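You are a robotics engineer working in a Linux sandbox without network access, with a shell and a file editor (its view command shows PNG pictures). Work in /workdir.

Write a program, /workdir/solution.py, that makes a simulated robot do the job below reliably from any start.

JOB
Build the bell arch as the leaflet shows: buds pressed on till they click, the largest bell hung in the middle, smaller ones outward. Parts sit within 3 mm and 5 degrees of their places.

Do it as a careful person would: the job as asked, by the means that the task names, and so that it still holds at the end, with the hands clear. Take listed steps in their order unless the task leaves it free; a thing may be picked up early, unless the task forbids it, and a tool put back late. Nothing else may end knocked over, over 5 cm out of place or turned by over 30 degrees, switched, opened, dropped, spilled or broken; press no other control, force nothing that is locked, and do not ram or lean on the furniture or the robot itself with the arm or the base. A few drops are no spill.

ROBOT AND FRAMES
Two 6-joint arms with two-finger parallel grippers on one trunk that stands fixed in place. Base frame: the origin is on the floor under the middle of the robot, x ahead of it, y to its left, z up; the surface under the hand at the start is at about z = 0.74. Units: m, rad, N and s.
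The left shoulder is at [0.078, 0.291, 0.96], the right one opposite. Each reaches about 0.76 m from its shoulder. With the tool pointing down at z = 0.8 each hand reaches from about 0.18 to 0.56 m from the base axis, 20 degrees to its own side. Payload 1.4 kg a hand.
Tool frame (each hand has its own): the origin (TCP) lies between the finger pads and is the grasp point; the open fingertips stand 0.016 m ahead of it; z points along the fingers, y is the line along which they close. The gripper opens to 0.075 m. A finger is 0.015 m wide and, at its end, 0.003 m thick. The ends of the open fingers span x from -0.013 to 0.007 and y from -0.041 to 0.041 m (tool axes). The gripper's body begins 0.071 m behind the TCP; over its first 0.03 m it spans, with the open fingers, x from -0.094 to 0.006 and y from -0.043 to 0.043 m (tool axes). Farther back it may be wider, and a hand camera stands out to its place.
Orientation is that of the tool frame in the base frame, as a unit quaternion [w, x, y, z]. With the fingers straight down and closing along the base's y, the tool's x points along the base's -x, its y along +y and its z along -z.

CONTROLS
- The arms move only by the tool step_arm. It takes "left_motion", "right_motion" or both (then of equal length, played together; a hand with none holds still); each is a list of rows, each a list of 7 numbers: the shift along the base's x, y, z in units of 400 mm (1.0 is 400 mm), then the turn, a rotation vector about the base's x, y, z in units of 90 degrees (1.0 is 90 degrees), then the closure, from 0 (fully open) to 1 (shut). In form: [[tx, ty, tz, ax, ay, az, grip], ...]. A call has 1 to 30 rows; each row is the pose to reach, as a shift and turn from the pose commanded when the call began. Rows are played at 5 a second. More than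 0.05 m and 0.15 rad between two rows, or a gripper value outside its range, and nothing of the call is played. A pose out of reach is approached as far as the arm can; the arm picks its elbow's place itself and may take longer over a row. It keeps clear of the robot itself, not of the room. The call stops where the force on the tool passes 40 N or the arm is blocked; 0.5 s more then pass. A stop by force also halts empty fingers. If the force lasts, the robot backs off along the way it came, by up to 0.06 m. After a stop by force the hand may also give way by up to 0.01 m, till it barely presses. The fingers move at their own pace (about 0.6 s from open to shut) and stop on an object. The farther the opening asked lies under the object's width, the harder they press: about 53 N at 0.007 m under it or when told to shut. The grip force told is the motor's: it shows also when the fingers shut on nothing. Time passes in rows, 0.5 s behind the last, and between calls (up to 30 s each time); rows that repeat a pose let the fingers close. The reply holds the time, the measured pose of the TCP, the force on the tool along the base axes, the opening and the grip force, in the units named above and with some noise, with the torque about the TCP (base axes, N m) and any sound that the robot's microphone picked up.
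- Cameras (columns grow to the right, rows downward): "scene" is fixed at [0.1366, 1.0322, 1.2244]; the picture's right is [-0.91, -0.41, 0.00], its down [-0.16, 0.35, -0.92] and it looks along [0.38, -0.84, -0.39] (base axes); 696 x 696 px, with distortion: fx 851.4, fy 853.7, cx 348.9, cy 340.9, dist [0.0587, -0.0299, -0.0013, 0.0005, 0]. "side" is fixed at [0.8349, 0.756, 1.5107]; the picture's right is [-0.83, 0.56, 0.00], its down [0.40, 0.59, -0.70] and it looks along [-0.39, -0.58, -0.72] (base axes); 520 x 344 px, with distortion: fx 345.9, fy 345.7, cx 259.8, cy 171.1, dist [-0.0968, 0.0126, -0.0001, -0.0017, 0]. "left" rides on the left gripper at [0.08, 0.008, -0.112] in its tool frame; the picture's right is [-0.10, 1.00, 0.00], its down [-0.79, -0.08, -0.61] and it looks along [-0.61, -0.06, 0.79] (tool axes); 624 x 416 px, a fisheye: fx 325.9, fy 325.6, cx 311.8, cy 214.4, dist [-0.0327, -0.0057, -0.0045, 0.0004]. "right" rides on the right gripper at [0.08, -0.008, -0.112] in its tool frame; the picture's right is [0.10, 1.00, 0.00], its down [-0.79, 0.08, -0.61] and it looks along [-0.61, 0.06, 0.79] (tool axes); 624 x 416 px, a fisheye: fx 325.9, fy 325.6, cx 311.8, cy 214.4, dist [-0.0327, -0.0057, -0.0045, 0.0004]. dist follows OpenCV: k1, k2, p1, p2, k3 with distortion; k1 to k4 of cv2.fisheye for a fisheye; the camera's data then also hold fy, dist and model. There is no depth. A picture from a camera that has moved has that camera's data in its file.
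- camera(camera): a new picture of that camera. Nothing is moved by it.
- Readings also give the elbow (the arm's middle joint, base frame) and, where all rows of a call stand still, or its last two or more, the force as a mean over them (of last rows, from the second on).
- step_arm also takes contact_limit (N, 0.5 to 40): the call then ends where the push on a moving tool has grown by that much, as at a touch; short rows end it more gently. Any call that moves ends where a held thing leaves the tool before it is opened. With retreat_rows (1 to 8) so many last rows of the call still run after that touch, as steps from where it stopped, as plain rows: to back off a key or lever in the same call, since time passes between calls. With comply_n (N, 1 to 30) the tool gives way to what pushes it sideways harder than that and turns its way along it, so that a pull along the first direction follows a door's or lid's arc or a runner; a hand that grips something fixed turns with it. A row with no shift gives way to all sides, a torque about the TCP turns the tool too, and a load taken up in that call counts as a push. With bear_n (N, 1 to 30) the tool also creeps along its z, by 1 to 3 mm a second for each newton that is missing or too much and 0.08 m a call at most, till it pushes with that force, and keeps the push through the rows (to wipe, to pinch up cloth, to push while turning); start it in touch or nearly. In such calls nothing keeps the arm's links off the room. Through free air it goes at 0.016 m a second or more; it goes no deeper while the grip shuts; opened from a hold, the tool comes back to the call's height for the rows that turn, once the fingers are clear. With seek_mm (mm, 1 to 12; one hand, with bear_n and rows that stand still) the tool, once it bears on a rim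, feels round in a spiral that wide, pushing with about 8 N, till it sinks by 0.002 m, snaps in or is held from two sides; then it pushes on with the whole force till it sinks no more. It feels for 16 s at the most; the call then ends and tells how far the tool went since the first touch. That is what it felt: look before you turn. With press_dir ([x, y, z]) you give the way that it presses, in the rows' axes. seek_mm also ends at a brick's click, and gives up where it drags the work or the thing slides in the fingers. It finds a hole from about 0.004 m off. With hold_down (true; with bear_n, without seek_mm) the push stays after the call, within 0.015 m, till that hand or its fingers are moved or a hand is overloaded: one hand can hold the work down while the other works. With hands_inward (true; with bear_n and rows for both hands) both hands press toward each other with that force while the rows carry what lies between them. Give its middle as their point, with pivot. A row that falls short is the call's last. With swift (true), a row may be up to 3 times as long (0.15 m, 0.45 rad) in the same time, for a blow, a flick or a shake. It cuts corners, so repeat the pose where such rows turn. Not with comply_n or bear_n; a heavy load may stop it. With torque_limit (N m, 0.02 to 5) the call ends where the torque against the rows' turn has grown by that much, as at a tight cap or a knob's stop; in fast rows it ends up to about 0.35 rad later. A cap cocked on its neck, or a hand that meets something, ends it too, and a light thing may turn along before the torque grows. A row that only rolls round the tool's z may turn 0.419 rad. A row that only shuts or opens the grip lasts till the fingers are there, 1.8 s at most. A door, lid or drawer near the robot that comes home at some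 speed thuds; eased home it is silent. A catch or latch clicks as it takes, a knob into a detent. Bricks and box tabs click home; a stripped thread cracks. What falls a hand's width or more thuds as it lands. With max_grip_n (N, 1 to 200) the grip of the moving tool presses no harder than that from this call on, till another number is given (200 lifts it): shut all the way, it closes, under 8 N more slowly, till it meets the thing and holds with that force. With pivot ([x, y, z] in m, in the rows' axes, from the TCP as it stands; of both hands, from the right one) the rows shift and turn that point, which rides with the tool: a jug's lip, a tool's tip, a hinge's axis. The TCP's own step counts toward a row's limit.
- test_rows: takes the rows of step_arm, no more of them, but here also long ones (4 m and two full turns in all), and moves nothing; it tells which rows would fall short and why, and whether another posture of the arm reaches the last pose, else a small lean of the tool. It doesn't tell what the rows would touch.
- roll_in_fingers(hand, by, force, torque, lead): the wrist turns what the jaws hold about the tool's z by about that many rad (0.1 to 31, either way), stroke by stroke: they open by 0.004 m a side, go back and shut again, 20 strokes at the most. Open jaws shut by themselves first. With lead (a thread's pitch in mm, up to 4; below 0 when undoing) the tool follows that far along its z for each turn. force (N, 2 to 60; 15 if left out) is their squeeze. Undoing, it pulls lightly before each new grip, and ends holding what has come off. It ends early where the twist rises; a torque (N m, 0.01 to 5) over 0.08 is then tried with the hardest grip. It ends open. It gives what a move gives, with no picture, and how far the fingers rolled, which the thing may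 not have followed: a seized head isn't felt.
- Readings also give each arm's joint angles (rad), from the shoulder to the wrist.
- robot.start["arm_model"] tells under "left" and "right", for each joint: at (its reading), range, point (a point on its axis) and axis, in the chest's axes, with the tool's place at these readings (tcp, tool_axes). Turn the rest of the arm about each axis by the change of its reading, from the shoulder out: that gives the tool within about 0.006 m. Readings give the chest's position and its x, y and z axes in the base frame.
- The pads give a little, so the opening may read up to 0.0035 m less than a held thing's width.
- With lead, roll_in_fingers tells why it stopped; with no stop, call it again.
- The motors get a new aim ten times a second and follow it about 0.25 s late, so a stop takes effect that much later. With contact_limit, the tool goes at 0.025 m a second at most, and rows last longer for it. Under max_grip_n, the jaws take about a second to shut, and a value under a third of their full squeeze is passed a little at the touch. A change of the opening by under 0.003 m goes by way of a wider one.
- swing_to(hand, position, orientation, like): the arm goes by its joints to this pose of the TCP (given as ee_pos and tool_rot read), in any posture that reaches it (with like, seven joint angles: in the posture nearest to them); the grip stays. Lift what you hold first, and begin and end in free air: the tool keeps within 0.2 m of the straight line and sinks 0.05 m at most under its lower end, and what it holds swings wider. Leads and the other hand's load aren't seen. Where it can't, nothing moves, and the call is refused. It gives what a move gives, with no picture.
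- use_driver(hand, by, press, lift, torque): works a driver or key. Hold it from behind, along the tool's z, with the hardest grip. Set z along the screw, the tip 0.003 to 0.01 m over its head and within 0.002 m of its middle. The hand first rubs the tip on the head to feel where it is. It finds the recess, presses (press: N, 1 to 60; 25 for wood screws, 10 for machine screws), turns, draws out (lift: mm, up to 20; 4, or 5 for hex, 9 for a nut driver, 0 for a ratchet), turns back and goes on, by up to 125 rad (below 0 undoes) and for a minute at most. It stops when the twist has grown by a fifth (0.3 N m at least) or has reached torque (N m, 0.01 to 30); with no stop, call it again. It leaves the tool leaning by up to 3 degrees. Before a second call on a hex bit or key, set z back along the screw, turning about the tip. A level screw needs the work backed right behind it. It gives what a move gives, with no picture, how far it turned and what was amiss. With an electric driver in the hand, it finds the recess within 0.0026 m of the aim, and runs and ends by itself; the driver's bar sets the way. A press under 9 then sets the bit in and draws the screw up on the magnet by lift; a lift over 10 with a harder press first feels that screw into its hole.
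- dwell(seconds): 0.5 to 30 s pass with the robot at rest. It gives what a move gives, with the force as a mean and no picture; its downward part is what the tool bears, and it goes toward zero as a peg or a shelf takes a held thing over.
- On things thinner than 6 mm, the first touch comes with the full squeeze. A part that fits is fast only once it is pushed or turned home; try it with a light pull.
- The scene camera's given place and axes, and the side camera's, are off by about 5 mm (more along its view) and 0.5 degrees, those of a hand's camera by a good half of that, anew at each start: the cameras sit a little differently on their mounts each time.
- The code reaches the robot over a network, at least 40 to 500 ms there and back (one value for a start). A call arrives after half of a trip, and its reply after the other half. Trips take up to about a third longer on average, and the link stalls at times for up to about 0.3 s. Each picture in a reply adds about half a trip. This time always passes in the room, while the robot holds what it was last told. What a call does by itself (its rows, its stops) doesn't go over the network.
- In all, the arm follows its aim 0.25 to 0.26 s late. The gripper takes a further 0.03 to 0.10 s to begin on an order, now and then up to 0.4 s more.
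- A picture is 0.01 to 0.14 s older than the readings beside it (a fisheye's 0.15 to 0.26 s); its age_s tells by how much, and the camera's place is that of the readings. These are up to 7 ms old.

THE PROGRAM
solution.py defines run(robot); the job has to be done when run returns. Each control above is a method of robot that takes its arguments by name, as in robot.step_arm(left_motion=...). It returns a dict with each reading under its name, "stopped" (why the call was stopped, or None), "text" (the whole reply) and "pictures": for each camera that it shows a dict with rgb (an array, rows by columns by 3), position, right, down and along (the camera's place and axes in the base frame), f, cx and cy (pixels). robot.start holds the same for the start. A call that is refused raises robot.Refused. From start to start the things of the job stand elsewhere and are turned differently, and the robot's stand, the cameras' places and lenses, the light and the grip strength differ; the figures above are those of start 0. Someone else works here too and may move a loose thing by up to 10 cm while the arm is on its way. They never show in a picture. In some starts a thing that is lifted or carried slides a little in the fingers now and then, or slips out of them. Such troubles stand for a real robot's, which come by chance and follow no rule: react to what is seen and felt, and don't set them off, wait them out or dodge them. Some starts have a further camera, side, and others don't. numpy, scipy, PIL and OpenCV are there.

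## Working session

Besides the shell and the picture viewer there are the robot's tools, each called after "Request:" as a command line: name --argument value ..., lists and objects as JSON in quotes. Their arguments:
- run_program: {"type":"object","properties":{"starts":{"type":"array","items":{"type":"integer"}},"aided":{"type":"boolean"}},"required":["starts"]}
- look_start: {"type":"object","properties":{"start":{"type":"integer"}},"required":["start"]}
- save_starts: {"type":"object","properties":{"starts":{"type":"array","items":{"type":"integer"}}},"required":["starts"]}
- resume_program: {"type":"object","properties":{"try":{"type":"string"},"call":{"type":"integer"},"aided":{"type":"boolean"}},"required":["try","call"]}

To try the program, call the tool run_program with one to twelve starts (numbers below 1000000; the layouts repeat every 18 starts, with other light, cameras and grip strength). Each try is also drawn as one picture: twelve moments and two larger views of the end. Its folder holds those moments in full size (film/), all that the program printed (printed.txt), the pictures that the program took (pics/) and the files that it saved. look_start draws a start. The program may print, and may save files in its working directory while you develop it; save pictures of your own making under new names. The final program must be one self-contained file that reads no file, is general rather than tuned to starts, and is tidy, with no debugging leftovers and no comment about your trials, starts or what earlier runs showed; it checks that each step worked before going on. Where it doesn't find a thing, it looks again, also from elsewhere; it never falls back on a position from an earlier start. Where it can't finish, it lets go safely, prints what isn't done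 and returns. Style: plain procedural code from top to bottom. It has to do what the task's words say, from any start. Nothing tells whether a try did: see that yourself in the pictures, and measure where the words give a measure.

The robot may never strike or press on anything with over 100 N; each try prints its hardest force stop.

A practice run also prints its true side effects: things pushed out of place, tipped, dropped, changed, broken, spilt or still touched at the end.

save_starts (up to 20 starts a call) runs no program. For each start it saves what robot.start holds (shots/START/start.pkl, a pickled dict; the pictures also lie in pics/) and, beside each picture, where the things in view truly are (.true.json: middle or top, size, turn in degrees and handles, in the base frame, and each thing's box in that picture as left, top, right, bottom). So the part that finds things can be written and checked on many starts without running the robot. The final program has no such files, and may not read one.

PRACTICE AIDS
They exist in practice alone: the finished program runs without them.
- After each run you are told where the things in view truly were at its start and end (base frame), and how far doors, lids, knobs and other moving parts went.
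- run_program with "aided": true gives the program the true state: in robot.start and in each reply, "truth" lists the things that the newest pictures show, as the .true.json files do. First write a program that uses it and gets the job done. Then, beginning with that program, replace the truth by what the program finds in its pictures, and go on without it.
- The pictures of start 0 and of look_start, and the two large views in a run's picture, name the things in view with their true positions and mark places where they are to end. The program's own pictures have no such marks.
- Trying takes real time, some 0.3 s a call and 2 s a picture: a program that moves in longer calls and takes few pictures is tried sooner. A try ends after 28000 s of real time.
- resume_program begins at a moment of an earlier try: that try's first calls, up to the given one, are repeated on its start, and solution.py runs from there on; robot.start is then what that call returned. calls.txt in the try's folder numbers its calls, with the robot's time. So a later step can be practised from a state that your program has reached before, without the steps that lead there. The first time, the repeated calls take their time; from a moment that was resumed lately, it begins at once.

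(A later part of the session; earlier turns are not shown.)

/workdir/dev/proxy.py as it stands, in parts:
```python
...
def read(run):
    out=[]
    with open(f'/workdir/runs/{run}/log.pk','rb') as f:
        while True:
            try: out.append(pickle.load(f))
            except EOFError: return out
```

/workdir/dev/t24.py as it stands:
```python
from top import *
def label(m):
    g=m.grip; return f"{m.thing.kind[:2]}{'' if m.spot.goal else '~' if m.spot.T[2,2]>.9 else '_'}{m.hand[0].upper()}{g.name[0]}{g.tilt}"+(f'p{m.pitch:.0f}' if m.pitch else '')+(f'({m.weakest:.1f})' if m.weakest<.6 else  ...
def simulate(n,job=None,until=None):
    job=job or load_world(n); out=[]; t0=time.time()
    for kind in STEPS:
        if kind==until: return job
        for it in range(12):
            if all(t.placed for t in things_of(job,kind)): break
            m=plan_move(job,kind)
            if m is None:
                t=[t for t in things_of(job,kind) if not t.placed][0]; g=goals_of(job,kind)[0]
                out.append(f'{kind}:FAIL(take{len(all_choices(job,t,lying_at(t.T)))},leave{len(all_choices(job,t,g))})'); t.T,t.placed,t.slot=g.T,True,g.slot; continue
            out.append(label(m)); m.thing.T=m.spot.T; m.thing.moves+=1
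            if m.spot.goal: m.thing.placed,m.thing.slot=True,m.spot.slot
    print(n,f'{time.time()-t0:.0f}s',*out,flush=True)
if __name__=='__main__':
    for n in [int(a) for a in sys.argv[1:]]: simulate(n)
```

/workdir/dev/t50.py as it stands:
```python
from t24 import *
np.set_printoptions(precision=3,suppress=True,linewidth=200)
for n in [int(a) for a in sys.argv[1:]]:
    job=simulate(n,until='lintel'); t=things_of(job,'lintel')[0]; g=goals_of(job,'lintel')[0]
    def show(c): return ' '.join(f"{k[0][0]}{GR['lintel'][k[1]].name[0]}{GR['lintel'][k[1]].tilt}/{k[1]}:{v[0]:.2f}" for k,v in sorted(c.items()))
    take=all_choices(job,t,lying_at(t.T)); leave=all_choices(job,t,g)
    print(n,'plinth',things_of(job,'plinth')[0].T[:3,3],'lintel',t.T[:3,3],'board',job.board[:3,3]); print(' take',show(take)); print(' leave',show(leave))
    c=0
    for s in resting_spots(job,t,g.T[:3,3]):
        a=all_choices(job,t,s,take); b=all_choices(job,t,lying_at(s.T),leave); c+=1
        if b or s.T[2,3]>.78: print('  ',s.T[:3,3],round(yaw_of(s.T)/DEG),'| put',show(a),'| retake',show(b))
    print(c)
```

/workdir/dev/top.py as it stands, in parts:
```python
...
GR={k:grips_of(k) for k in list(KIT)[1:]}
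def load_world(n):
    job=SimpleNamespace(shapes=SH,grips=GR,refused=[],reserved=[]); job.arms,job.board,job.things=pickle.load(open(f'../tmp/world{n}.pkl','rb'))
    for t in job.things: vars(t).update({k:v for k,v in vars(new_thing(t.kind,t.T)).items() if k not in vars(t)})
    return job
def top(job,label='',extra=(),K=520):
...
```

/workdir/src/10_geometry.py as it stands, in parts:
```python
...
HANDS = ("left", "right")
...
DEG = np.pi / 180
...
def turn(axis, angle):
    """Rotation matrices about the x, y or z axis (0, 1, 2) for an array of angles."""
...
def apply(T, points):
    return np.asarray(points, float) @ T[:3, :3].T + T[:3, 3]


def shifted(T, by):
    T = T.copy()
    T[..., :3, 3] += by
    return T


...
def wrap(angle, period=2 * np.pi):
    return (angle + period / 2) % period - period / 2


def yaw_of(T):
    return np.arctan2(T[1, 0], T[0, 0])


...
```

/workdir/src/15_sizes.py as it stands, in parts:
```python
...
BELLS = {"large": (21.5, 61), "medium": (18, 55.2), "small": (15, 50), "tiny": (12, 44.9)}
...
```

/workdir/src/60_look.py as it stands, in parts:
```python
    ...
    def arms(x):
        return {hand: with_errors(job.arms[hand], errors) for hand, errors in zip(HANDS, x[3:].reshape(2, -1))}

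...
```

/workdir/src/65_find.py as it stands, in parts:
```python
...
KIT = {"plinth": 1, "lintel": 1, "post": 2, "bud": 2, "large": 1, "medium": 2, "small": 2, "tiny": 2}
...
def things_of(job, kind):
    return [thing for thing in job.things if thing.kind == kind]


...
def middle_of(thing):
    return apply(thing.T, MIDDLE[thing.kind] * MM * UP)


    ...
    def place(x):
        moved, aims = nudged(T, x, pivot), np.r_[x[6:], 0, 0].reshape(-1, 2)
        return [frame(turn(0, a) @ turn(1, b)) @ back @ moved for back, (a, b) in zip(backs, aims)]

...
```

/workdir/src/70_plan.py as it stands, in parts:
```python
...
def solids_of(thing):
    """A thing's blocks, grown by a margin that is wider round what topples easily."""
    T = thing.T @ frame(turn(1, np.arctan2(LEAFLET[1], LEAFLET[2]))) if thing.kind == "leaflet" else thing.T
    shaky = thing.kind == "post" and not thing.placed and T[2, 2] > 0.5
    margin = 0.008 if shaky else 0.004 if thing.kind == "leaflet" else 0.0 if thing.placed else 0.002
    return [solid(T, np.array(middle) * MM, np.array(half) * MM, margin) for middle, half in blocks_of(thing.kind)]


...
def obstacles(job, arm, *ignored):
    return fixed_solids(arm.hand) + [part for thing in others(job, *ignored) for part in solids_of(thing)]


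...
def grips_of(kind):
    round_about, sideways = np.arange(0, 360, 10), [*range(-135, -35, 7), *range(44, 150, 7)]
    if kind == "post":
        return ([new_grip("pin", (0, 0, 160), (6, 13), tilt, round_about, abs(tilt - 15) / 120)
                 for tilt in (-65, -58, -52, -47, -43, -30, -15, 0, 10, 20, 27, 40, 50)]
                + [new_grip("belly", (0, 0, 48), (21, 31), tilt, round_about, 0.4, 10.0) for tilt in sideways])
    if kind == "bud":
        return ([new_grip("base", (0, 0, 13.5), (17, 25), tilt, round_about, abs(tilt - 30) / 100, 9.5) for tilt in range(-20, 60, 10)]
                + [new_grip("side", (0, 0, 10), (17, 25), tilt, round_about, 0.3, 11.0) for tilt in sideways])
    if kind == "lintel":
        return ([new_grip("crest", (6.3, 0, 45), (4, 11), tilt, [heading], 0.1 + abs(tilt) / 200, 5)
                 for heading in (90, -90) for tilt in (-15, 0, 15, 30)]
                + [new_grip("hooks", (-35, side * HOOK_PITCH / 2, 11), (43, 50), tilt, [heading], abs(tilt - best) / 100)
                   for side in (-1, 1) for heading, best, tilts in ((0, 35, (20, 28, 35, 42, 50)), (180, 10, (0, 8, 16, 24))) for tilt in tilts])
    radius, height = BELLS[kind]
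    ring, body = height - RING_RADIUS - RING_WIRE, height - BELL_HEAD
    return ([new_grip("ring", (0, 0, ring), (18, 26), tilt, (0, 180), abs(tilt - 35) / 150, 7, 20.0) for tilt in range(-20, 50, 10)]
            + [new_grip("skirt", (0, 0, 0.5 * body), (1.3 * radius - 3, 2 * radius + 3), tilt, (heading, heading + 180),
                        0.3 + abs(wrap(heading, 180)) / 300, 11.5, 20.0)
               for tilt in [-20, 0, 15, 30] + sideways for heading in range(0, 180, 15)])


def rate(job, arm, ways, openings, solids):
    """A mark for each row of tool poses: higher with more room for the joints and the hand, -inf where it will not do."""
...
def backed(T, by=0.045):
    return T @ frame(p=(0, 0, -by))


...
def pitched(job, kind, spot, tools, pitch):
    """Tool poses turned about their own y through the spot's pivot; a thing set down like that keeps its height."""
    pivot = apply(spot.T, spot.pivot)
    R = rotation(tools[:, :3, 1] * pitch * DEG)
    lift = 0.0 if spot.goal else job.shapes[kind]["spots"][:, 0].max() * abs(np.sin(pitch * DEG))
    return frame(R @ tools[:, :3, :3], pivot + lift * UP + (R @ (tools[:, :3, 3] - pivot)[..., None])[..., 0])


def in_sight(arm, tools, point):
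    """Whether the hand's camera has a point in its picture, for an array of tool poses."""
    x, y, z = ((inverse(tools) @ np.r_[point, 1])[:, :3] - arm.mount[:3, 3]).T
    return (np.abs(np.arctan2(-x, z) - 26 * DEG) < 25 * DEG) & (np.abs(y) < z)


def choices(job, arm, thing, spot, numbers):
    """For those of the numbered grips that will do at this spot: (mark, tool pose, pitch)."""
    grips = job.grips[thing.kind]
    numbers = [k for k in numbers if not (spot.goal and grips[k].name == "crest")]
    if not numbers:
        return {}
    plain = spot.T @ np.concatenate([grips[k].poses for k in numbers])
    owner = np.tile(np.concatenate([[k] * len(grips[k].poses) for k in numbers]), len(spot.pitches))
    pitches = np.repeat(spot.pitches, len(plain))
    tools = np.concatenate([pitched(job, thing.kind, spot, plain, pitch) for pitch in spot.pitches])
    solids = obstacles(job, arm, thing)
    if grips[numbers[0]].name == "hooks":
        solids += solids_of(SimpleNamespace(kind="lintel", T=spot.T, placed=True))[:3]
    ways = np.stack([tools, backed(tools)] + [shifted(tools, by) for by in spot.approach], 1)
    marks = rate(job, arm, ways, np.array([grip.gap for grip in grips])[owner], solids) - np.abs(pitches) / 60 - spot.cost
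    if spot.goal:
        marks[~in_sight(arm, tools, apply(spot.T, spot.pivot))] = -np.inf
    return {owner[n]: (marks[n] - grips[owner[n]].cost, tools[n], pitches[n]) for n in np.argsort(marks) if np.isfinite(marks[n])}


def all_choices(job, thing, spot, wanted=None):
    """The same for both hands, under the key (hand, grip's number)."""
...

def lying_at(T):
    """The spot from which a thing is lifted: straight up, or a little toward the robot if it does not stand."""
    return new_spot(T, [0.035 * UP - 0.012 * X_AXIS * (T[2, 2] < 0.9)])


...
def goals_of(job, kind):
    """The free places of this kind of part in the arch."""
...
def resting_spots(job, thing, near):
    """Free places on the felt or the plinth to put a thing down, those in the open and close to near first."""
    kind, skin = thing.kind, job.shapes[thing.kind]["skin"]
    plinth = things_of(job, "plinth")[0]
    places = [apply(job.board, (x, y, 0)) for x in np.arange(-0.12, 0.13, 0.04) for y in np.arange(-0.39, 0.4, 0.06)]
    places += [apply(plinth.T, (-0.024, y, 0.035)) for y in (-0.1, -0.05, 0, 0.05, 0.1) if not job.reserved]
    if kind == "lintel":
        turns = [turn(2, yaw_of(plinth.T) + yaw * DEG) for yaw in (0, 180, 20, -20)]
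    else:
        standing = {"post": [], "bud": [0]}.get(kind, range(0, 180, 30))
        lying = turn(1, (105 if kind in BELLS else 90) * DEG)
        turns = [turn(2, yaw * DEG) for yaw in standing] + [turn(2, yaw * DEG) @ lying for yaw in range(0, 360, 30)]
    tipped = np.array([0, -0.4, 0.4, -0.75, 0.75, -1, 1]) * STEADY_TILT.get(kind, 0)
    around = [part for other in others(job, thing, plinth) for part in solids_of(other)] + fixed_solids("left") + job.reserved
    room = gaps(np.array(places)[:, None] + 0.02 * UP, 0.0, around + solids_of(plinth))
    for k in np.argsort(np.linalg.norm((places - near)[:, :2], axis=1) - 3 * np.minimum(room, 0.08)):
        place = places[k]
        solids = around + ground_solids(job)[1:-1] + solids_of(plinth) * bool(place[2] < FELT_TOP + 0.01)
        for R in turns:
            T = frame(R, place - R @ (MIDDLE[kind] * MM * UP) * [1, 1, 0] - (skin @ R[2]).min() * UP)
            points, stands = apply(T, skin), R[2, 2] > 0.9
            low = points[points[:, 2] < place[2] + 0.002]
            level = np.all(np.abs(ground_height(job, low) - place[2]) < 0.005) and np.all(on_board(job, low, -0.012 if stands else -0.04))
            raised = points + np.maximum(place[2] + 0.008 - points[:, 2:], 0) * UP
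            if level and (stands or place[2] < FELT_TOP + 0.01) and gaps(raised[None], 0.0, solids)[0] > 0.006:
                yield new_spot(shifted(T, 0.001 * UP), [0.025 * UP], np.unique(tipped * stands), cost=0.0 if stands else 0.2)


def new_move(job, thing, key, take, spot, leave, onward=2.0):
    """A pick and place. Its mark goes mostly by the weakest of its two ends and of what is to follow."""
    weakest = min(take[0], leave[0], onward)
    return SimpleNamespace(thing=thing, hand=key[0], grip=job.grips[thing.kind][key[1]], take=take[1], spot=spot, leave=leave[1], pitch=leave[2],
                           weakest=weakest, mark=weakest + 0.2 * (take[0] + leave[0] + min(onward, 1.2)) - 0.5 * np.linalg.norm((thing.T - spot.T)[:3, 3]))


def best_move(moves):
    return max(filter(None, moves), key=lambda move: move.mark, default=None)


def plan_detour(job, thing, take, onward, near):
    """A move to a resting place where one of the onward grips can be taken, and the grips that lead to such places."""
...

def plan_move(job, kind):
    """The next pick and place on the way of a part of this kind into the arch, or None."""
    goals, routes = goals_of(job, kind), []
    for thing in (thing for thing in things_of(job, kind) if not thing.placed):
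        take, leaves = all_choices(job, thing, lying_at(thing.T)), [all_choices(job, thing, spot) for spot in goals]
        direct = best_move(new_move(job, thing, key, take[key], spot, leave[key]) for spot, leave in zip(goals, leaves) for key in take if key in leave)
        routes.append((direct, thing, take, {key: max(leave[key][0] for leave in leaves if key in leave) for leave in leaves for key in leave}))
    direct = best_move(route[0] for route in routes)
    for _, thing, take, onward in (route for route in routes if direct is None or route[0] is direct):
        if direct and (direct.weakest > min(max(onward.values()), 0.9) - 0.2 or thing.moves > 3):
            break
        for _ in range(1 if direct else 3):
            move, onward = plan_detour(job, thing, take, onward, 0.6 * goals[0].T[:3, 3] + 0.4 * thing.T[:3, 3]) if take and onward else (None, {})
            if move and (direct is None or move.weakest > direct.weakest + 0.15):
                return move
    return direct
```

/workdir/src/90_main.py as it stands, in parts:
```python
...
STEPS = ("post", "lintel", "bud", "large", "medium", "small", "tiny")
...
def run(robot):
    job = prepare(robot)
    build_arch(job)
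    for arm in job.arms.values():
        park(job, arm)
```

```bash
cd /workdir && python - <<'EOF'
import re
p='src/70_plan.py'; s=open(p).read()
s=s.replace('''round_about, 0.4, 10.0) for tilt in sideways])''','''round_about, 0.7, 10.0) for tilt in sideways])''')
s=s.replace('''round_about, 0.3, 11.0) for tilt in sideways])''','''round_about, 0.6, 11.0) for tilt in sideways])''')
s=s.replace('''0.3 + abs(wrap(heading, 180)) / 300, 11.5, 20.0)''','''0.55 + abs(wrap(heading, 180)) / 300, 11.5, 20.0)''')
s=s.replace('''    places += [apply(plinth.T, (-0.024, y, 0.035)) for y in (-0.1, -0.05, 0, 0.05, 0.1) if not job.reserved]
    if kind == "lintel":
        turns = [turn(2, yaw_of(plinth.T) + yaw * DEG) for yaw in (0, 180, 20, -20)]''','''    places += [apply(plinth.T, (x, y, 0.035)) for x in (-0.022, 0.0) for y in (-0.1, -0.05, 0, 0.05, 0.1) if not job.reserved]
    if kind == "lintel":
        turns = [turn(2, yaw_of(plinth.T) + (yaw + flip) * DEG) for yaw in (0, 22, -22) for flip in (0, 180)]''')
s=s.replace('''            low = points[points[:, 2] < place[2] + 0.002]
''','''            low = points[(points[:, 2] < place[2] + 0.002) & (np.linalg.norm(points - place, axis=1) < 0.07)]
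''')
open(p,'w').write(s)
EOF
cd dev && python t50.py 3 8 17 | cut -c1-330
```

```text
3 plinth [0.382 0.059 0.759] lintel [0.248 0.061 0.77 ] board [0.312 0.06  0.758]
 take lc-15/4:1.26 lc0/5:1.34 lc15/6:1.24 lc30/7:1.13 rc0/1:1.36 rc15/2:1.26 rc30/3:1.17
 leave lh28/9:0.97 lh35/10:1.38 lh42/11:1.30 lh50/12:1.21 lh28/18:0.98 lh35/19:1.39 lh42/20:1.31 lh50/21:1.22 rh28/9:0.95 rh35/10:1.36 rh42/11:1.27 rh50/12:1.18 rh28/18:0.81 rh35/19:1.35 rh42/20:1.27 rh50/21:1.17
   [0.231 0.032 0.759] 157 | put lc-15/4:0.84 | retake rh28/9:0.56
   [0.382 0.059 0.795] 21 | put lc0/5:1.35 lc15/6:1.25 lc30/7:1.16 rc15/2:1.19 rc30/3:1.08 | retake lh28/9:0.35 lh28/18:0.37 rh28/9:0.45 rh28/18:0.45
   [0.382 0.059 0.795] -159 | put rc0/1:0.87 | retake 
   [0.382 0.059 0.795] -23 | put lc-15/4:0.20 lc0/5:1.27 lc15/6:1.16 lc30/7:1.05 rc15/2:1.28 rc30/3:1.19 | retake 
   [0.382 0.059 0.795] 157 | put lc-15/4:1.14 lc0/5:1.23 lc15/6:1.01 | retake 
   [0.36  0.06  0.795] -1 | put lc0/5:1.31 lc15/6:1.21 lc30/7:0.65 rc15/2:1.24 rc30/3:0.75 | retake 
   [0.36  0.06  0.795] 179 | put  | retake 
   [0.381 0.009 0.794] -23 | put lc0/5:0.57 lc15/6:1.17 lc30/7:1.06 rc0/1:1.02 rc15/2:1.27 rc30/3:1.18 | retake 
   [0.381 0.009 0.794] 157 | put lc-15/4:1.13 lc0/5:1.20 lc15/6:0.81 | retake 
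   [0.383 0.109 0.795] 21 | put lc0/5:1.34 lc15/6:1.24 lc30/7:1.14 rc30/3:1.09 | retake lh28/9:0.36 lh28/18:0.38 rh28/9:0.44 rh28/18:0.44
   [0.383 0.109 0.795] -159 | put  | retake 
   [0.359 0.01  0.794] -1 | put lc0/5:0.90 lc15/6:1.22 lc30/7:1.12 rc0/1:1.23 rc15/2:0.71 rc30/3:0.62 | retake 
   [0.361 0.11  0.795] -1 | put lc-15/4:1.11 lc0/5:1.30 lc15/6:0.61 lc30/7:0.63 rc15/2:1.25 rc30/3:1.15 | retake 
   [0.384 0.159 0.795] 21 | put lc-15/4:0.98 lc0/5:1.33 lc15/6:0.91 | retake lh28/9:0.38 lh28/18:0.40 rh28/9:0.43 rh28/18:0.43
   [ 0.358 -0.04   0.794] -1 | put rc0/1:1.32 rc15/2:1.22 | retake 
   [ 0.358 -0.04   0.794] 179 | put  | retake 
   [0.362 0.16  0.795] -1 | put lc-15/4:1.21 lc0/5:1.29 lc15/6:1.18 | retake 
   [0.362 0.16  0.795] 179 | put  | retake 
   [ 0.227 -0.148  0.759] -159 | put rc0/1:1.22 | retake lh28/9:0.75
40
8 plinth [0.39  0.246 0.758] lintel [0.254 0.242 0.768] board [0.32  0.245 0.758]
 take lc-15/0:1.15 lc0/1:1.23 lc15/2:0.77 lc-15/4:1.21 lc0/5:1.29 lc15/6:1.17 lc30/7:1.04 rc30/3:1.19
 leave lh28/9:1.03 lh35/10:1.45 lh42/11:1.37 lh50/12:1.29 lh28/18:1.05 lh35/19:1.47 lh42/20:1.40 lh50/21:1.32
   [0.39  0.246 0.794] 23 | put lc-15/0:0.88 lc-15/4:1.23 lc0/5:1.31 lc15/6:1.20 lc30/7:1.09 | retake lh28/9:0.42 lh28/18:0.44 lh35/19:0.47
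   [0.39  0.246 0.794] -157 | put lc-15/0:1.23 lc0/1:1.31 lc15/2:1.20 lc-15/4:0.85 | retake 
   [0.39  0.246 0.794] -21 | put lc-15/0:1.19 lc0/1:1.27 lc15/2:1.16 lc-15/4:1.15 lc0/5:1.24 lc15/6:1.09 lc30/7:0.58 | retake lh28/9:0.51 lh28/18:0.48
   [0.39  0.246 0.794] 159 | put lc-15/0:1.15 lc0/1:1.24 lc15/2:1.07 lc-15/4:1.19 lc0/5:1.28 lc15/6:1.16 lc30/7:1.04 | retake 
   [0.368 0.246 0.794] 1 | put lc-15/0:1.15 lc0/1:1.24 lc15/2:1.05 lc-15/4:1.19 lc0/5:1.27 lc15/6:1.16 lc30/7:0.57 | retake 
   [0.368 0.246 0.794] -179 | put lc-15/0:1.19 lc0/1:1.28 lc15/2:1.16 lc-15/4:1.15 lc0/5:1.24 lc15/6:1.03 | retake 
   [0.391 0.196 0.794] -21 | put lc-15/0:1.17 lc0/1:1.26 lc15/2:1.14 lc0/5:0.50 lc15/6:1.13 lc30/7:0.90 | retake lh28/9:0.53 lh28/18:0.50
   [0.391 0.196 0.794] 159 | put lc0/1:1.25 lc15/2:1.13 lc-15/4:1.17 lc0/5:1.26 lc15/6:1.14 lc30/7:1.02 | retake 
   [0.388 0.296 0.794] 23 | put lc0/1:0.30 lc-15/4:1.21 lc0/5:1.30 lc15/6:1.18 lc30/7:1.07 | retake lh28/9:0.44 lh28/18:0.47 lh35/19:0.50
   [0.388 0.296 0.794] -157 | put lc-15/0:1.21 lc0/1:1.30 lc15/2:1.18 lc-15/4:0.55 lc0/5:1.04 | retake 
   [0.369 0.196 0.794] 1 | put lc-15/0:1.13 lc0/1:1.22 lc15/2:0.14 lc0/5:0.81 lc15/6:1.17 lc30/7:1.06 | retake lh28/9:0.55
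   [0.366 0.295 0.794] 1 | put lc0/1:0.76 lc15/2:1.13 lc-15/4:1.17 lc0/5:1.26 lc15/6:0.53 lc30/7:0.49 | retake 
   [0.392 0.146 0.794] -21 | put lc-15/0:1.16 lc0/1:1.25 lc15/2:0.89 | retake lh28/9:0.51 lh28/18:0.52
   [0.387 0.346 0.794] 23 | put lc-15/4:1.20 lc0/5:1.28 lc15/6:0.91 | retake lh28/9:0.47 lh28/18:0.50 lh35/19:0.54
   [0.37  0.146 0.794] 1 | put lc-15/0:1.05 lc0/1:0.91 | retake lh28/9:0.53 lh28/18:0.56
   [0.37  0.146 0.794] -179 | put lc-15/4:1.03 lc0/5:0.88 | retake 
   [0.351 0.576 0.759] -21 | put lc0/1:1.36 lc15/2:1.26 | retake lh28/9:0.51
31
17 plinth [0.376 0.201 0.758] lintel [0.24  0.2   0.768] board [0.305 0.2   0.758]
 take lc-15/0:1.13 lc0/1:0.99 lc-15/4:1.23 lc0/5:1.31 lc15/6:1.19 lc30/7:1.06 rc15/2:1.28 rc30/3:1.19
 leave lh28/9:1.01 lh35/10:1.42 lh42/11:1.34 lh50/12:1.25 lh28/18:1.03 lh35/19:1.45 lh42/20:1.37 lh50/21:1.28 rh50/12:0.95
   [0.376 0.201 0.794] 23 | put lc-15/4:1.24 lc0/5:1.32 lc15/6:1.21 lc30/7:1.10 | retake lh28/9:0.41 lh35/10:0.44 lh28/18:0.43
   [0.376 0.201 0.794] -157 | put lc-15/0:1.24 lc0/1:1.32 | retake 
   [0.376 0.201 0.794] -21 | put lc-15/0:1.18 lc0/1:1.26 lc-15/4:1.16 lc0/5:1.25 lc15/6:1.13 lc30/7:0.84 rc30/3:1.22 | retake lh28/9:0.53
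   [0.376 0.201 0.794] 159 | put lc-15/0:1.16 lc0/1:1.25 lc-15/4:1.18 lc0/5:1.26 lc15/6:1.14 lc30/7:1.02 | retake 
   [0.354 0.201 0.794] 1 | put lc-15/0:1.14 lc0/1:1.22 lc-15/4:1.18 lc0/5:1.29 lc15/6:1.17 lc30/7:0.54 rc30/3:0.71 | retake 
   [0.354 0.201 0.794] -179 | put lc-15/0:0.73 lc0/1:1.29 lc-15/4:1.14 lc0/5:1.22 lc15/6:0.72 | retake 
   [0.376 0.151 0.794] -21 | put lc-15/0:1.16 lc0/1:1.25 lc0/5:0.55 lc15/6:1.14 lc30/7:1.03 rc30/3:1.21 | retake lh28/9:0.51
   [0.376 0.151 0.794] 159 | put lc0/1:1.26 lc-15/4:1.16 lc0/5:1.25 lc15/6:1.13 lc30/7:0.80 | retake 
   [0.375 0.251 0.794] 23 | put lc0/1:-0.03 lc-15/4:1.22 lc0/5:1.31 lc15/6:1.20 lc30/7:1.08 | retake lh28/9:0.44 lh35/10:0.47 lh28/18:0.46
   [0.375 0.251 0.794] -157 | put lc-15/0:1.23 lc0/1:1.31 lc-15/4:0.42 | retake 
   [0.354 0.151 0.793] 1 | put lc-15/0:1.08 lc0/1:0.92 lc0/5:0.87 lc15/6:1.19 lc30/7:1.07 rc30/3:0.58 | retake 
   [0.353 0.251 0.794] 1 | put lc0/1:0.69 lc-15/4:1.19 lc0/5:1.27 lc15/6:0.49 lc30/7:0.51 | retake 
   [0.377 0.101 0.793] -21 | put lc-15/0:1.15 lc0/1:1.23 rc15/2:1.09 | retake lh28/9:0.49
   [0.375 0.301 0.794] 23 | put lc-15/4:1.21 lc0/5:1.29 lc15/6:0.88 | retake lh28/9:0.46 lh35/10:0.50 lh28/18:0.49
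   [0.355 0.101 0.793] 1 | put lc-15/0:0.75 rc15/2:1.24 | retake 
   [0.355 0.101 0.793] -179 | put lc-15/4:0.71 | retake 
   [0.353 0.301 0.794] 1 | put lc-15/4:1.17 lc0/5:1.26 lc15/6:1.14 | retake 
   [0.353 0.301 0.794] -179 | put lc-15/0:1.17 lc0/1:1.26 lc30/7:0.24 | retake 
   [0.222 0.53  0.759] -21 | put lc-15/0:1.30 lc0/1:1.38 | retake lh28/18:0.86 lh35/19:1.19 lh42/20:0.85
   [0.182 0.529 0.759] 1 | put lc-15/0:1.28 lc0/1:1.36 | retake lh28/18:0.88 lh35/19:1.19 lh42/20:1.09 lh50/21:0.75
   [0.302 0.53  0.759] 1 | put lc-15/0:0.34 lc0/1:0.44 | retake lh28/18:0.93 lh35/19:1.34 lh42/20:1.25 lh50/21:1.15
40
```

```bash
cd /workdir && python - <<'EOF'
p='src/70_plan.py'; s=open(p).read()
s=s.replace('''else 0.0 if thing.placed else 0.002''','''else 0.0 if thing.placed or thing.kind == "plinth" else 0.002''')
i=s.index('def plan_move(job, kind):')
s=s[:i]+'''def goal_choices(job, thing):
    """The choices at each free place of a part, and the best mark of each grip among them."""
    leaves = [(spot, all_choices(job, thing, spot)) for spot in goals_of(job, thing.kind)]
    return leaves, {key: max(leave[key][0] for _, leave in leaves if key in leave) for _, some in leaves for key in some}


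def first_detour(job, thing, take, onward, levels):
    """The first move of a way by up to so many resting places, or None."""
    near = 0.6 * goals_of(job, thing.kind)[0].T[:3, 3] + 0.4 * thing.T[:3, 3]
    for _ in range(levels):
        move, onward = plan_detour(job, thing, take, onward, near) if take and onward else (None, {})
        if move:
            return move
    return None


def plan_move(job, kind):
    """The next pick and place on the way of a part of this kind into the arch, or None."""
    routes = []
    for thing in (thing for thing in things_of(job, kind) if not thing.placed):
        take, (leaves, onward) = all_choices(job, thing, lying_at(thing.T)), goal_choices(job, thing)
        direct = best_move(new_move(job, thing, key, take[key], spot, leave[key]) for spot, leave in leaves for key in take if key in leave)
        routes.append((direct, thing, take, onward))
    direct = best_move(route[0] for route in routes)
    for _, thing, take, onward in (route for route in routes if direct is None or route[0] is direct):
        if direct and (direct.weakest > min(max(onward.values()), 0.9) - 0.2 or thing.moves > 3):
            break
        move = first_detour(job, thing, take, onward, 1 if direct else 3)
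        if move and (direct is None or move.weakest > direct.weakest + 0.15):
            return move
    return direct


def when_due(job, kind):
    """The job with the arch added as it will stand when this kind of part is next."""
    future = SimpleNamespace(**dict(vars(job), reserved=solids_of(things_of(job, "plinth")[0])))
    for earlier in STEPS[:STEPS.index(kind)]:
        future.things = [SimpleNamespace(kind=earlier, T=spot.T, placed=True, slot=spot.slot) for spot in goals_of(future, earlier)] + future.things
    return future


def plan_fetch(job):
    """A move that brings out early a part that the arch would shut in, or None."""
    for thing in (thing for thing in job.things if thing.kind in STEPS[2:] and not thing.placed and thing.moves < 2):
        future = when_due(job, thing.kind)
        take = all_choices(job, thing, lying_at(thing.T))
        now, later = (max([-1.0] + [choice[0] for choice in some.values()]) for some in (take, all_choices(future, thing, lying_at(thing.T), take)))
        move = first_detour(future, thing, take, goal_choices(future, thing)[1], 3) if later < min(now - 0.25, 0.7) else None
        if move:
            return move
    return None
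'''
open(p,'w').write(s)
p='dev/t24.py'; s=open(p).read()
s=s.replace("m=plan_move(job,kind)","m=(kind in STEPS[:2] and plan_fetch(job)) or plan_move(job,kind)")
open(p,'w').write(s)
EOF
cd dev && (python t24.py 0 1 2 3 4 5 6 > ../tmp/p1.txt 2>&1 & python t24.py 8 11 12 13 16 17 > ../tmp/p2.txt 2>&1; wait; cat ../tmp/p1.txt ../tmp/p2.txt)
```

```text
0 40s poLb44 poLb44 li~Lc0 liLh35 buLb30 buLb30 laLr30 meLr30 me_Rs128(-0.1) meRs121p34(-0.1) smRr40(0.6) sm_Ls128(-0.2) smLs93p34(-0.2) tiLr40 ti~Rr10p-10 tiLr40
1 49s sm_Rs128(-0.1) poRp20 poLp20 li~Lc0 liLh35 buRb30 buLb30 la_Ls128(0.6) laLs93p12(0.6) meRr30 me~Lr0 meLr30 smLr30 sm_Rs121(0.0) smRs107p24(0.0) tiRr40 ti~Rr30 tiLr40
2 63s poLp27 poRb44 li~Lc0 liLh16 buLb30 bu_Rs114(0.4) bu~Ls-44p-14 buLb30 la_Ls121(0.6) la~Ls79p22(0.6) laLr20 meLr20 me~Rr30(0.6) meLr20(0.6) smLr30 smLr30 tiLr20 ti~Rr30(0.6) tiLr20(0.6)
3 46s poRp20 po_Lb86(0.6) poLb65(0.6) li~Rc0 liLh28 buRb30 buLb30 laLr40 meRr20(0.5) me~Lr-10 meLr30 smLr30 smLr30 ti~Rs0(0.1) tiLr40 ti_Rs-107(0.3) ti~Rs-51p-18(0.5) tiLr40(0.6)
4 35s poLp20 poLb44 li~Lc0 liLh35 buLb30 buLb30 laLr30 meLr30 meLr30 smLr40 smLr30 tiRr40(0.6) ti~Lr0 tiLr40
5 32s sm~Rr40 poLp27 poLb58 li~Lc0 liLh35 buRb40 buLb30 laLr30 meLr30 me~Rs30 meRr40 smRr30 sm~Ls30 smLr30 tiRr40 tiLr40
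6 43s sm~Lr30 poRp27 poLp27 li~Lc30 liLh35 buRb30 bu~Ls72p14(0.5) buLb30 laLs107p24(0.5) meLr30 meLr30 smLr30 smLr30 tiLr40 ti~Rr40 tiLr40
8 45s poLp20 po_Lb86(0.4) poLb58(0.6) li~Lc0 liLh35 buLb30 buLb30 laLr30 meLr30 me~Rr30 meLr30 smLr30 sm~Lr10 smLr30 tiLr30(0.6) tiLr30
11 35s poLp20 po_Rb107(0.5) poRb65 li~Rc0 liRh35 buRb30 buLb30 la~Lr10 laRr30 meLr40 meRr30 smLr30 sm~Rr0 smRr30 tiRr30(0.6) ti~Rr0 tiLr40
12 22s poLp20 poRb44 liLh28 buLb30 buLb40 laLr30 meLr30 medium:FAIL(take0,leave37) smLr20 smLr30 tiLr30 ti~Rr30 tiLr40
13 82s poRb44 po_Lb79(0.6) poLb65 li~Lc15 liLh35 buRb30 buLb30 large:FAIL(take16,leave72) meLr30 meRr30 smLr30 smRr30 tiRr40 ti~Rr40 tiLr40
16 61s bu_Ls121(0.3) poLp20 po_Lb100(0.5) poLb65(0.6) li~Lc0 liLh35 buRb30 bu_Rs100(0.1) bu~Ls-44p-14 buLb30 laLr30 meLr30 meLr20(0.6) smLr30 smLr30 tiLr30(0.6) ti~Lr0 tiLr30
17 67s poLp20 poLp20 li~Lc-15 liLh35 buLb30 buLb30 la~Ls93p30(0.1) laLr30 meLr30 me_Rs121(-0.7) meLs86p34(-0.7) sm~Lr10 smLr40 sm~Lr0(0.6) smLr20(0.6) tiRr40(0.6) ti~Ls-20(0.4) tiLr40
```

```bash
cd /workdir/dev && cat > t51.py <<'EOF'
from t24 import *
np.set_printoptions(precision=3,suppress=True,linewidth=200)
for n in [0,1,2,3,6,12,13,16,17]:
    job=load_world(n)
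    for t in job.things:
        if t.kind in list(KIT)[2:] and t.T[2,2]<.95:
            t0=time.time(); take=all_choices(job,t,lying_at(t.T)); G=GR[t.kind]
            def hd(k): return round(np.arctan2(G[k].poses[0][0,1],G[k].poses[0][1,1])/DEG)
            best=sorted(take.items(),key=lambda kv:-kv[1][0])
            print(n,t.kind,middle_of(t),'axis yaw',round(np.arctan2(t.T[1,2],t.T[0,2])/DEG),'tilt',round(np.arccos(t.T[2,2])/DEG),'ringroll',round(np.arcsin(abs(t.T[2,1]))/DEG),len(take),f'{time.time()-t0:.2f}s',' '.join(f"{k[0][0]}{G[k[1]].name[0]}{G[k[1]].tilt}/{hd(k[1])}:{v[0]:.2f}" for k,v in best[:9]))
EOF
python t51.py; python top.py 0 13 16 2 6 11
```

```text
0 medium [ 0.618 -0.153  0.75 ] axis yaw -10 tilt 106 ringroll 11 4 0.03s rs128/-15:0.84 rs135/-15:0.84 rs142/-15:0.83 rs149/-15:0.82
0 small [0.622 0.503 0.75 ] axis yaw -7 tilt 104 ringroll 12 3 0.03s ls128/-15:0.83 ls135/-15:0.83 ls142/-15:0.71
1 large [0.569 0.355 0.753] axis yaw -21 tilt 106 ringroll 22 9 0.03s ls128/-15:0.82 ls135/-15:0.82 ls142/-15:0.81 ls149/-15:0.81 ls128/-30:0.79 ls135/-30:0.78 ls142/-30:0.77 ls149/-30:0.76 ls121/-30:0.28
1 small [ 0.583 -0.062  0.75 ] axis yaw -6 tilt 105 ringroll 1 2 0.03s rs128/0:0.76 rs135/0:0.30
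2 bud [ 0.562 -0.091  0.75 ] axis yaw -12 tilt 99 ringroll 1 9 0.05s ls128/0:0.84 rs114/0:0.84 ls135/0:0.83 rs121/0:0.83 ls142/0:0.83 rs107/0:0.82 rs128/0:0.82 rs135/0:0.81 rs142/0:0.79
2 large [0.455 0.692 0.753] axis yaw 82 tilt 105 ringroll 5 5 0.03s ls121/0:0.87 ls128/0:0.86 ls128/-15:0.74 ls135/-15:0.12 ls135/0:0.10
3 tiny [ 0.28  -0.415  0.748] axis yaw -143 tilt 102 ringroll 18 3 0.03s rs-93/-15:0.38 rs114/-15:0.27 rs107/-15:-0.04
3 large [0.37  0.508 0.767] axis yaw 90 tilt 35 ringroll 32 79 0.07s lr40/0:0.99 lr30/0:0.90 ls15/-30:0.72 ls30/-15:0.72 ls30/-30:0.71 ls15/-45:0.70 ls44/-30:0.70 ls30/-45:0.70 ls44/-15:0.70
3 post [0.529 0.243 0.753] axis yaw -64 tilt 91 ringroll 0 14 0.06s lb86/0:0.70 lb93/0:0.70 lb100/0:0.70 lb79/0:0.69 lb107/0:0.68 lb72/0:0.68 lb114/0:0.66 lb121/0:0.65 lb128/0:0.63
6 bud [0.382 0.554 0.751] axis yaw 80 tilt 94 ringroll 0 4 0.03s ls86/0:0.81 ls79/0:0.80 ls72/0:0.56 ls93/0:0.20
6 large [0.494 0.574 0.754] axis yaw 78 tilt 106 ringroll 18 10 0.03s ls114/0:0.85 ls107/0:0.85 ls121/-15:0.80 ls128/-15:0.79 ls135/-15:0.77 ls142/-15:0.76 ls149/-15:0.75 ls135/-30:0.72 ls142/-30:0.71
12 medium [ 0.684 -0.018  0.75 ] axis yaw 11 tilt 106 ringroll 0 0 0.02s 
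13 large [0.627 0.314 0.759] axis yaw 3 tilt 89 ringroll 84 15 0.03s ls121/-105:0.68 ls128/-105:0.68 ls114/-75:0.66 ls121/-75:0.65 ls128/-75:0.65 ls135/-75:0.65 ls114/-90:0.64 ls121/-90:0.64 ls128/-90:0.64
13 post [0.659 0.218 0.8  ] axis yaw -1 tilt 47 ringroll 1 4 0.05s lb72/0:0.78 lb79/0:0.78 lb86/0:0.76 lb93/0:0.74
16 bud [0.502 0.433 0.75 ] axis yaw -6 tilt 89 ringroll 0 2 0.03s ls121/0:0.74 ls114/0:0.08
16 post [0.374 0.774 0.754] axis yaw 81 tilt 90 ringroll 0 4 0.04s lb107/0:0.75 lb114/0:0.75 lb100/0:0.75 lb121/0:0.38
17 medium [ 0.52  -0.177  0.751] axis yaw -10 tilt 107 ringroll 13 7 0.03s rs114/0:0.88 rs121/0:0.88 rs107/-15:0.86 rs114/-15:0.85 rs121/-15:0.85 rs128/-15:0.84 rs107/-30:0.78
17 large [0.38  0.683 0.753] axis yaw 101 tilt 105 ringroll 12 8 0.03s ls121/-165:0.79 ls114/-150:0.76 ls107/-150:0.75 ls100/-150:0.74 ls93/-150:0.74 ls107/-165:0.69 ls114/-165:0.63 ls128/-165:0.32
```

View /workdir/tmp/a.png

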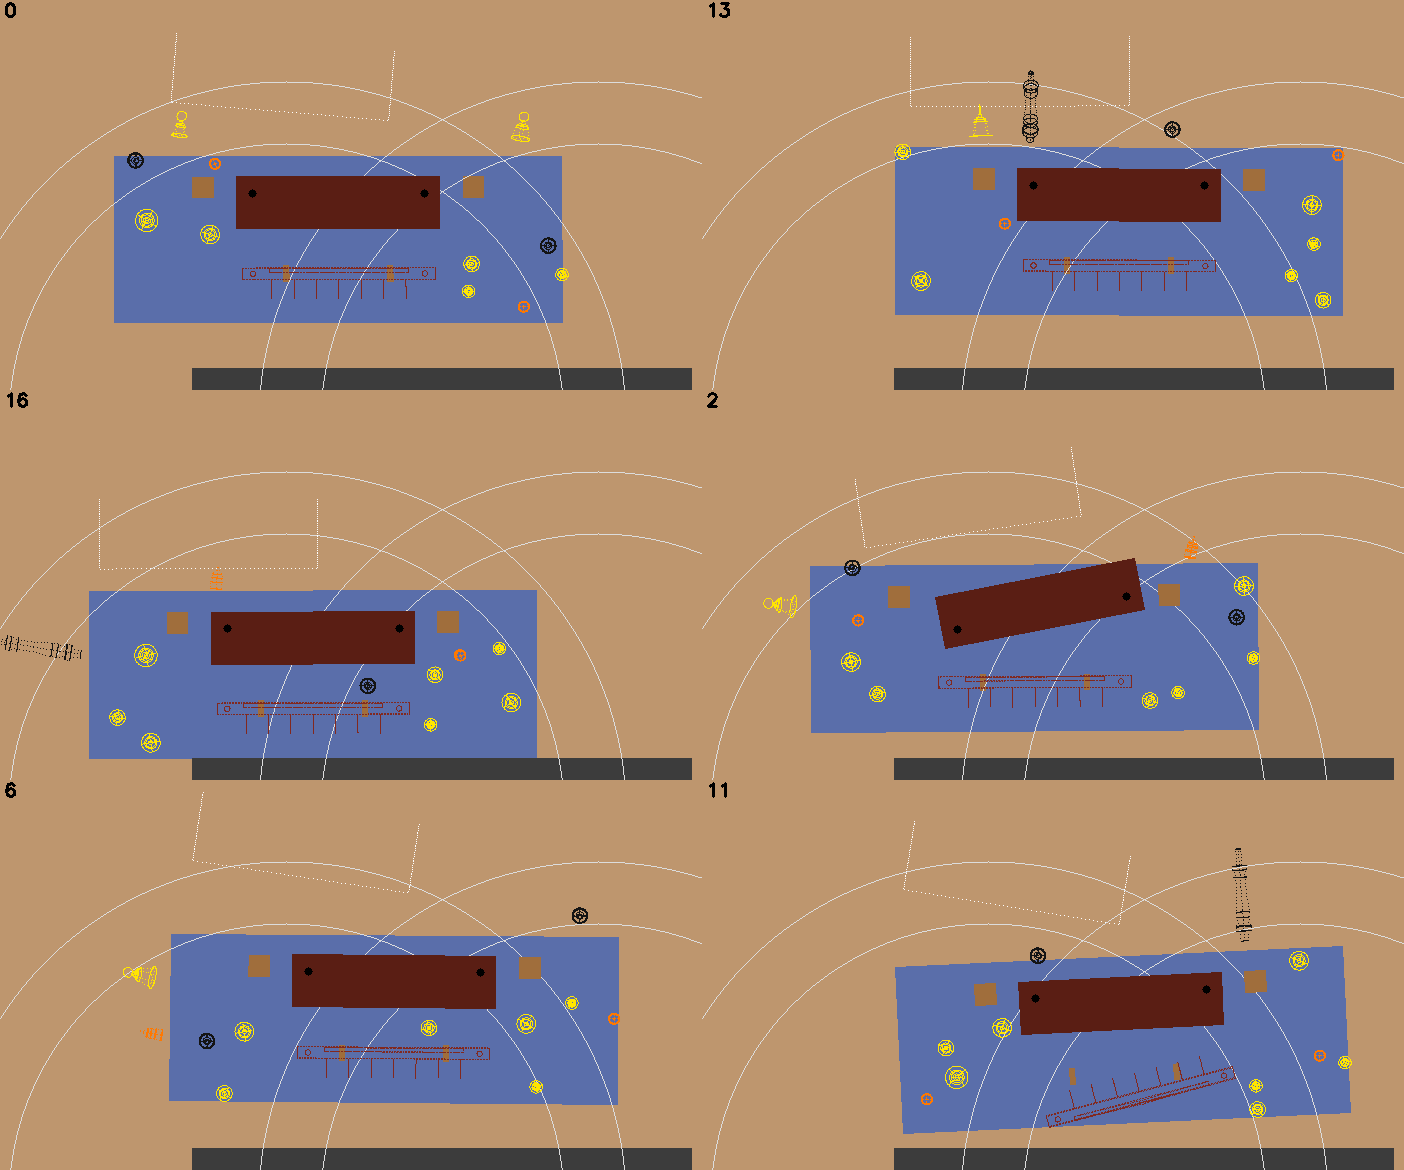

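```bash
cd /workdir && python - <<'EOF'
p='src/70_plan.py'; s=open(p).read()
i=s.index('def choices(job, arm, thing, spot, numbers):'); j=s.index('def lying_at(T):')
s=s[:i]+'''def choices(job, thing, spot):
    """For each hand and grip in turn: the risk of using it at this spot, and the best tool pose and pitch."""
    grips = job.grips[thing.kind]
    owner = np.concatenate([[k] * len(grip.poses) for k, grip in enumerate(grips)] * len(spot.pitches))
    plain = spot.T @ np.concatenate([grip.poses for grip in grips])
    tools, pitches = np.concatenate([pitched(job, thing.kind, spot, plain, pitch) for pitch in spot.pitches]), np.repeat(spot.pitches, len(plain))
    names, openings, costs = (np.array([getattr(grip, key) for grip in grips])[owner] for key in ("name", "gap", "cost"))
    found = SimpleNamespace(spot=spot, risks=np.full(2 * len(grips), np.inf), tools=np.zeros((2 * len(grips), 4, 4)), pitches=np.zeros(2 * len(grips)))
    for first, arm in zip((0, len(grips)), job.arms.values()):
        useful = (names != "crest") & in_sight(arm, tools, apply(spot.T, spot.pivot)) if spot.goal else tools[:, 2, 2] < -0.45
        for name in set(names[useful]):
            some = np.flatnonzero(useful & (names == name))
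            own = solids_of(SimpleNamespace(kind="lintel", T=spot.T, placed=True))[:3] if name == "hooks" else []
            ways = np.stack([tools[some], backed(tools[some])] + [shifted(tools[some], by) for by in spot.approach], 1)
            marks = rate(job, arm, ways, openings[some], obstacles(job, arm, thing) + own) - np.abs(pitches[some]) / 60 - spot.cost - costs[some]
            order = np.argsort(marks)[np.isfinite(np.sort(marks))]
            keys = first + owner[some[order]]
            found.risks[keys], found.tools[keys], found.pitches[keys] = np.exp(-2 * marks[order]), tools[some[order]], pitches[some[order]]
    return found


'''+s[j:]
s=s.replace('''        turns = [turn(2, yaw * DEG) for yaw in standing] + [turn(2, yaw * DEG) @ lying for yaw in range(0, 360, 30)]''',
'''        rolled = turn(2, np.arctan2(thing.T[2, 1], -thing.T[2, 0]) * (kind in BELLS and abs(thing.T[2, 1]) > 0.5))
        turns = [turn(2, yaw * DEG) for yaw in standing] + [turn(2, yaw * DEG) @ lying @ rolled for yaw in range(0, 360, 30)]''')
i=s.index('def new_move(job')
s=s[:i]+'''def safest_move(job, thing, take, goals, stops):
    """The first pick and place of the least risky way to a goal. stops lists the choices to leave and to retake at each resting place."""
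    leaves = goals + [leave for leave, _ in stops]
    risks = np.array([leave.risks + 0.1 * np.linalg.norm((leave.spot.T - thing.T)[:3, 3]) for leave in leaves])
    retakes = np.array([retake.risks + 0.04 + 0.05 * thing.moves for _, retake in stops]).reshape(-1, risks.shape[1])
    after = np.r_[np.zeros(len(goals)), np.full(len(stops), np.inf)]
    for _ in range(4):
        after[len(goals):] = (retakes + (risks + after[:, None]).min(0)).min(1)
    total = take.risks + risks + after[:, None] + 100 * job.early * (after[:, None] == 0)
    place, key = np.unravel_index(np.argmin(total), total.shape)
    hand, number = divmod(key, len(job.grips[thing.kind]))
    return SimpleNamespace(thing=thing, hand=HANDS[hand], grip=job.grips[thing.kind][number], take=take.tools[key], spot=leaves[place].spot,
                           leave=leaves[place].tools[key], pitch=leaves[place].pitches[key], risk=total[place, key])


def plan_route(job, thing, take, goals):
    """Weigh more and more resting places till a way is safe enough. Returns its first move, or None."""
    stops, move = [], safest_move(job, thing, take, goals, [])
    for spot in resting_spots(job, thing, 0.6 * goals[0].spot.T[:3, 3] + 0.4 * thing.T[:3, 3]):
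        if move.risk < 0.45 + 0.005 * len(stops) or len(stops) > 500 or np.isinf(take.risks.min()):
            break
        stops.append((choices(job, thing, spot), choices(job, thing, lying_at(spot.T))))
        move = safest_move(job, thing, take, goals, stops)
    return move if move.risk < 100 else None


def plan_move(job, kind):
    """The next pick and place on the way of a part of this kind into the arch, or None."""
    options = [(thing, choices(job, thing, lying_at(thing.T)), [choices(job, thing, spot) for spot in goals_of(job, kind)])
               for thing in things_of(job, kind) if not thing.placed]
    options.sort(key=lambda option: safest_move(job, *option, []).risk)
    return next(filter(None, (plan_route(job, *option) for option in options)), None)


def when_due(job, kind):
    """The job with the arch added as it will stand when this kind of part is next."""
    future = SimpleNamespace(**dict(vars(job), early=True, reserved=solids_of(things_of(job, "plinth")[0])))
    for earlier in STEPS[:STEPS.index(kind)]:
        future.things = [SimpleNamespace(kind=earlier, T=spot.T, placed=True, slot=spot.slot) for spot in goals_of(future, earlier)] + future.things
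    return future


def plan_fetch(job):
    """A move that brings out early a part that the arch would shut in, or None."""
    for thing in (thing for thing in job.things if thing.kind in STEPS[2:] and not thing.placed and thing.moves < 2):
        future = when_due(job, thing.kind)
        take, later = (choices(world, thing, lying_at(thing.T)) for world in (job, future))
        if later.risks.min() > take.risks.min() + 0.25:
            move = plan_route(future, thing, take, [choices(future, thing, spot) for spot in goals_of(future, thing.kind)])
            if move:
                return move
    return None
'''
open(p,'w').write(s)
p='dev/t24.py'; s=open(p).read()
s=s.replace("(f'({m.weakest:.1f})' if m.weakest<.6 else '')","(f'({m.risk:.1f})' if m.risk>.6 else '')")
s=s.replace("take{len(all_choices(job,t,lying_at(t.T)))},leave{len(all_choices(job,t,g))}","take{np.isfinite(choices(job,t,lying_at(t.T)).risks).sum()},leave{np.isfinite(choices(job,t,g).risks).sum()}")
open(p,'w').write(s)
p='dev/top.py'; s=open(p).read()
s=s.replace("reserved=[])","reserved=[],early=False)")
open(p,'w').write(s)
EOF
cd dev && (python t24.py 0 1 2 3 4 5 6 > ../tmp/p1.txt 2>&1 & python t24.py 8 11 12 13 16 17 > ../tmp/p2.txt 2>&1; wait; cat ../tmp/p1.txt ../tmp/p2.txt)
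```

```text
Still running in the background as job /tmp/bash_jobs.1000/80efd0b6ca5f (pid 4938).
```

```bash
cd /workdir; cat tmp/p1.txt tmp/p2.txt
```

```text
0 303s poLb44 poLb44 li~Lc0 liLh35 buLb30 buLb30 laLr30 meLr30 me_Rs142(1.5) me~Ls72p21(1.0) meLr30 smRr40 sm_Ls128(1.4) sm~Ls79p26(1.0) smLr30 tiLr40 ti~Rr10 tiLr40
1 236s sm_Rs128(1.7) poRp20 poLp20 li~Lc-15 liLh35 buRb30 buLb30 la_Ls128(1.0) laLs93p12 meRr30 me~Lr0(0.6) meLr30 smLr30 sm~Ls-58p-20(1.1) smRr30 tiRr40 ti~Rr30 tiLr40
8 67s poLp20 po_Lb93(1.3) poLb65(0.6) li~Lc0 liLh35 buLb30 buLb20 laLr30 meLr30 me~Rr30 meLr30 smLr30 sm~Lr10 smLr30 tiLr30 tiRr40
11 76s poLp20 po_Rb107(1.1) poRb65 li~Lc0 liLh35 buRb30 buLb30 laLr10p-24 meLr40 meRr30 smLr30 sm~Rr0 smRr30 tiRr30 ti~Rr0(0.6) tiLr40
12 31s poLp20 poRb44 liLh28 buLb30 buLb40 laLr30 meLr30 medium:FAIL(take0,leave37) smLr30 smLr20 tiLr30 tiRr40p-12
13 202s poRb44 po_Lb72(1.1) poLb65 li~Lc15 liLh35 buRb30 buLb30 la_Ls114(1.8) la~Ls79p22(1.1) laRr30 meLr30 meRr30 smLr30 smRr30 tiRr40 ti~Rr30 tiLr40
16 161s bu_Ls121(1.4) poLp20 po_Lb100(1.2) poLb65 li~Lc0 liLh35 buRb30 bu_Ls100(1.4) bu~Ls58p14(0.8) buLb30 laLr30 meLr30 meLr20 smLr30 smLr30 tiLr30 ti~Lr0 tiLr40
```

```bash
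kill -- -$(cat /tmp/bash_jobs.1000/80efd0b6ca5f/pid); cd /workdir/dev && cat > t52.py <<'EOF'
from t24 import *
import cProfile,pstats
job=load_world(0); job=when_due(job,'medium'); job.early=False; job.reserved=[]
job.things=[t for t in job.things if t.placed or t.kind not in('post','lintel','bud','large')]
t=[t for t in things_of(job,'medium') if t.T[2,2]<.5][0]
def f():
    m=plan_route(job,t,choices(job,t,lying_at(t.T)),[choices(job,t,s) for s in goals_of(job,'medium')]); print(label(m))
cProfile.run('f()','../tmp/prof'); pstats.Stats('../tmp/prof').sort_stats('cumtime').print_stats(16)
EOF
python t52.py | cut -c1-140 | grep -v '^$'
```

```text
me_Rs142(1.5)
Wed Dec 23 12:51:41 2026    ../tmp/prof
         7781792 function calls in 89.061 seconds
   Ordered by: cumulative time
   List reduced from 178 to 16 due to restriction <16>
   ncalls  tottime  percall  cumtime  percall filename:lineno(function)
        1    0.000    0.000   89.061   89.061 {built-in method builtins.exec}
        1    0.000    0.000   89.061   89.061 <string>:1(<module>)
        1    0.001    0.001   89.061   89.061 /workdir/dev/t52.py:6(f)
      425    0.754    0.002   87.986    0.207 /workdir/src/70_plan.py:112(choices)
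        1    0.009    0.009   87.976   87.976 /workdir/src/70_plan.py:208(plan_route)
     1286    0.369    0.000   85.923    0.067 /workdir/src/70_plan.py:69(rate)
    11938   24.490    0.002   80.684    0.007 /workdir/src/30_paths.py:36(gaps)
   909140   50.882    0.000   50.882    0.000 {method 'reduce' of 'numpy.ufunc' objects}
   155218    0.130    0.000   34.167    0.000 {method 'max' of 'numpy.ndarray' objects}
     7748    1.784    0.000    3.196    0.000 /workdir/src/30_paths.py:17(arm_balls)
   157805    0.107    0.000    2.872    0.000 {method 'min' of 'numpy.ndarray' objects}
```

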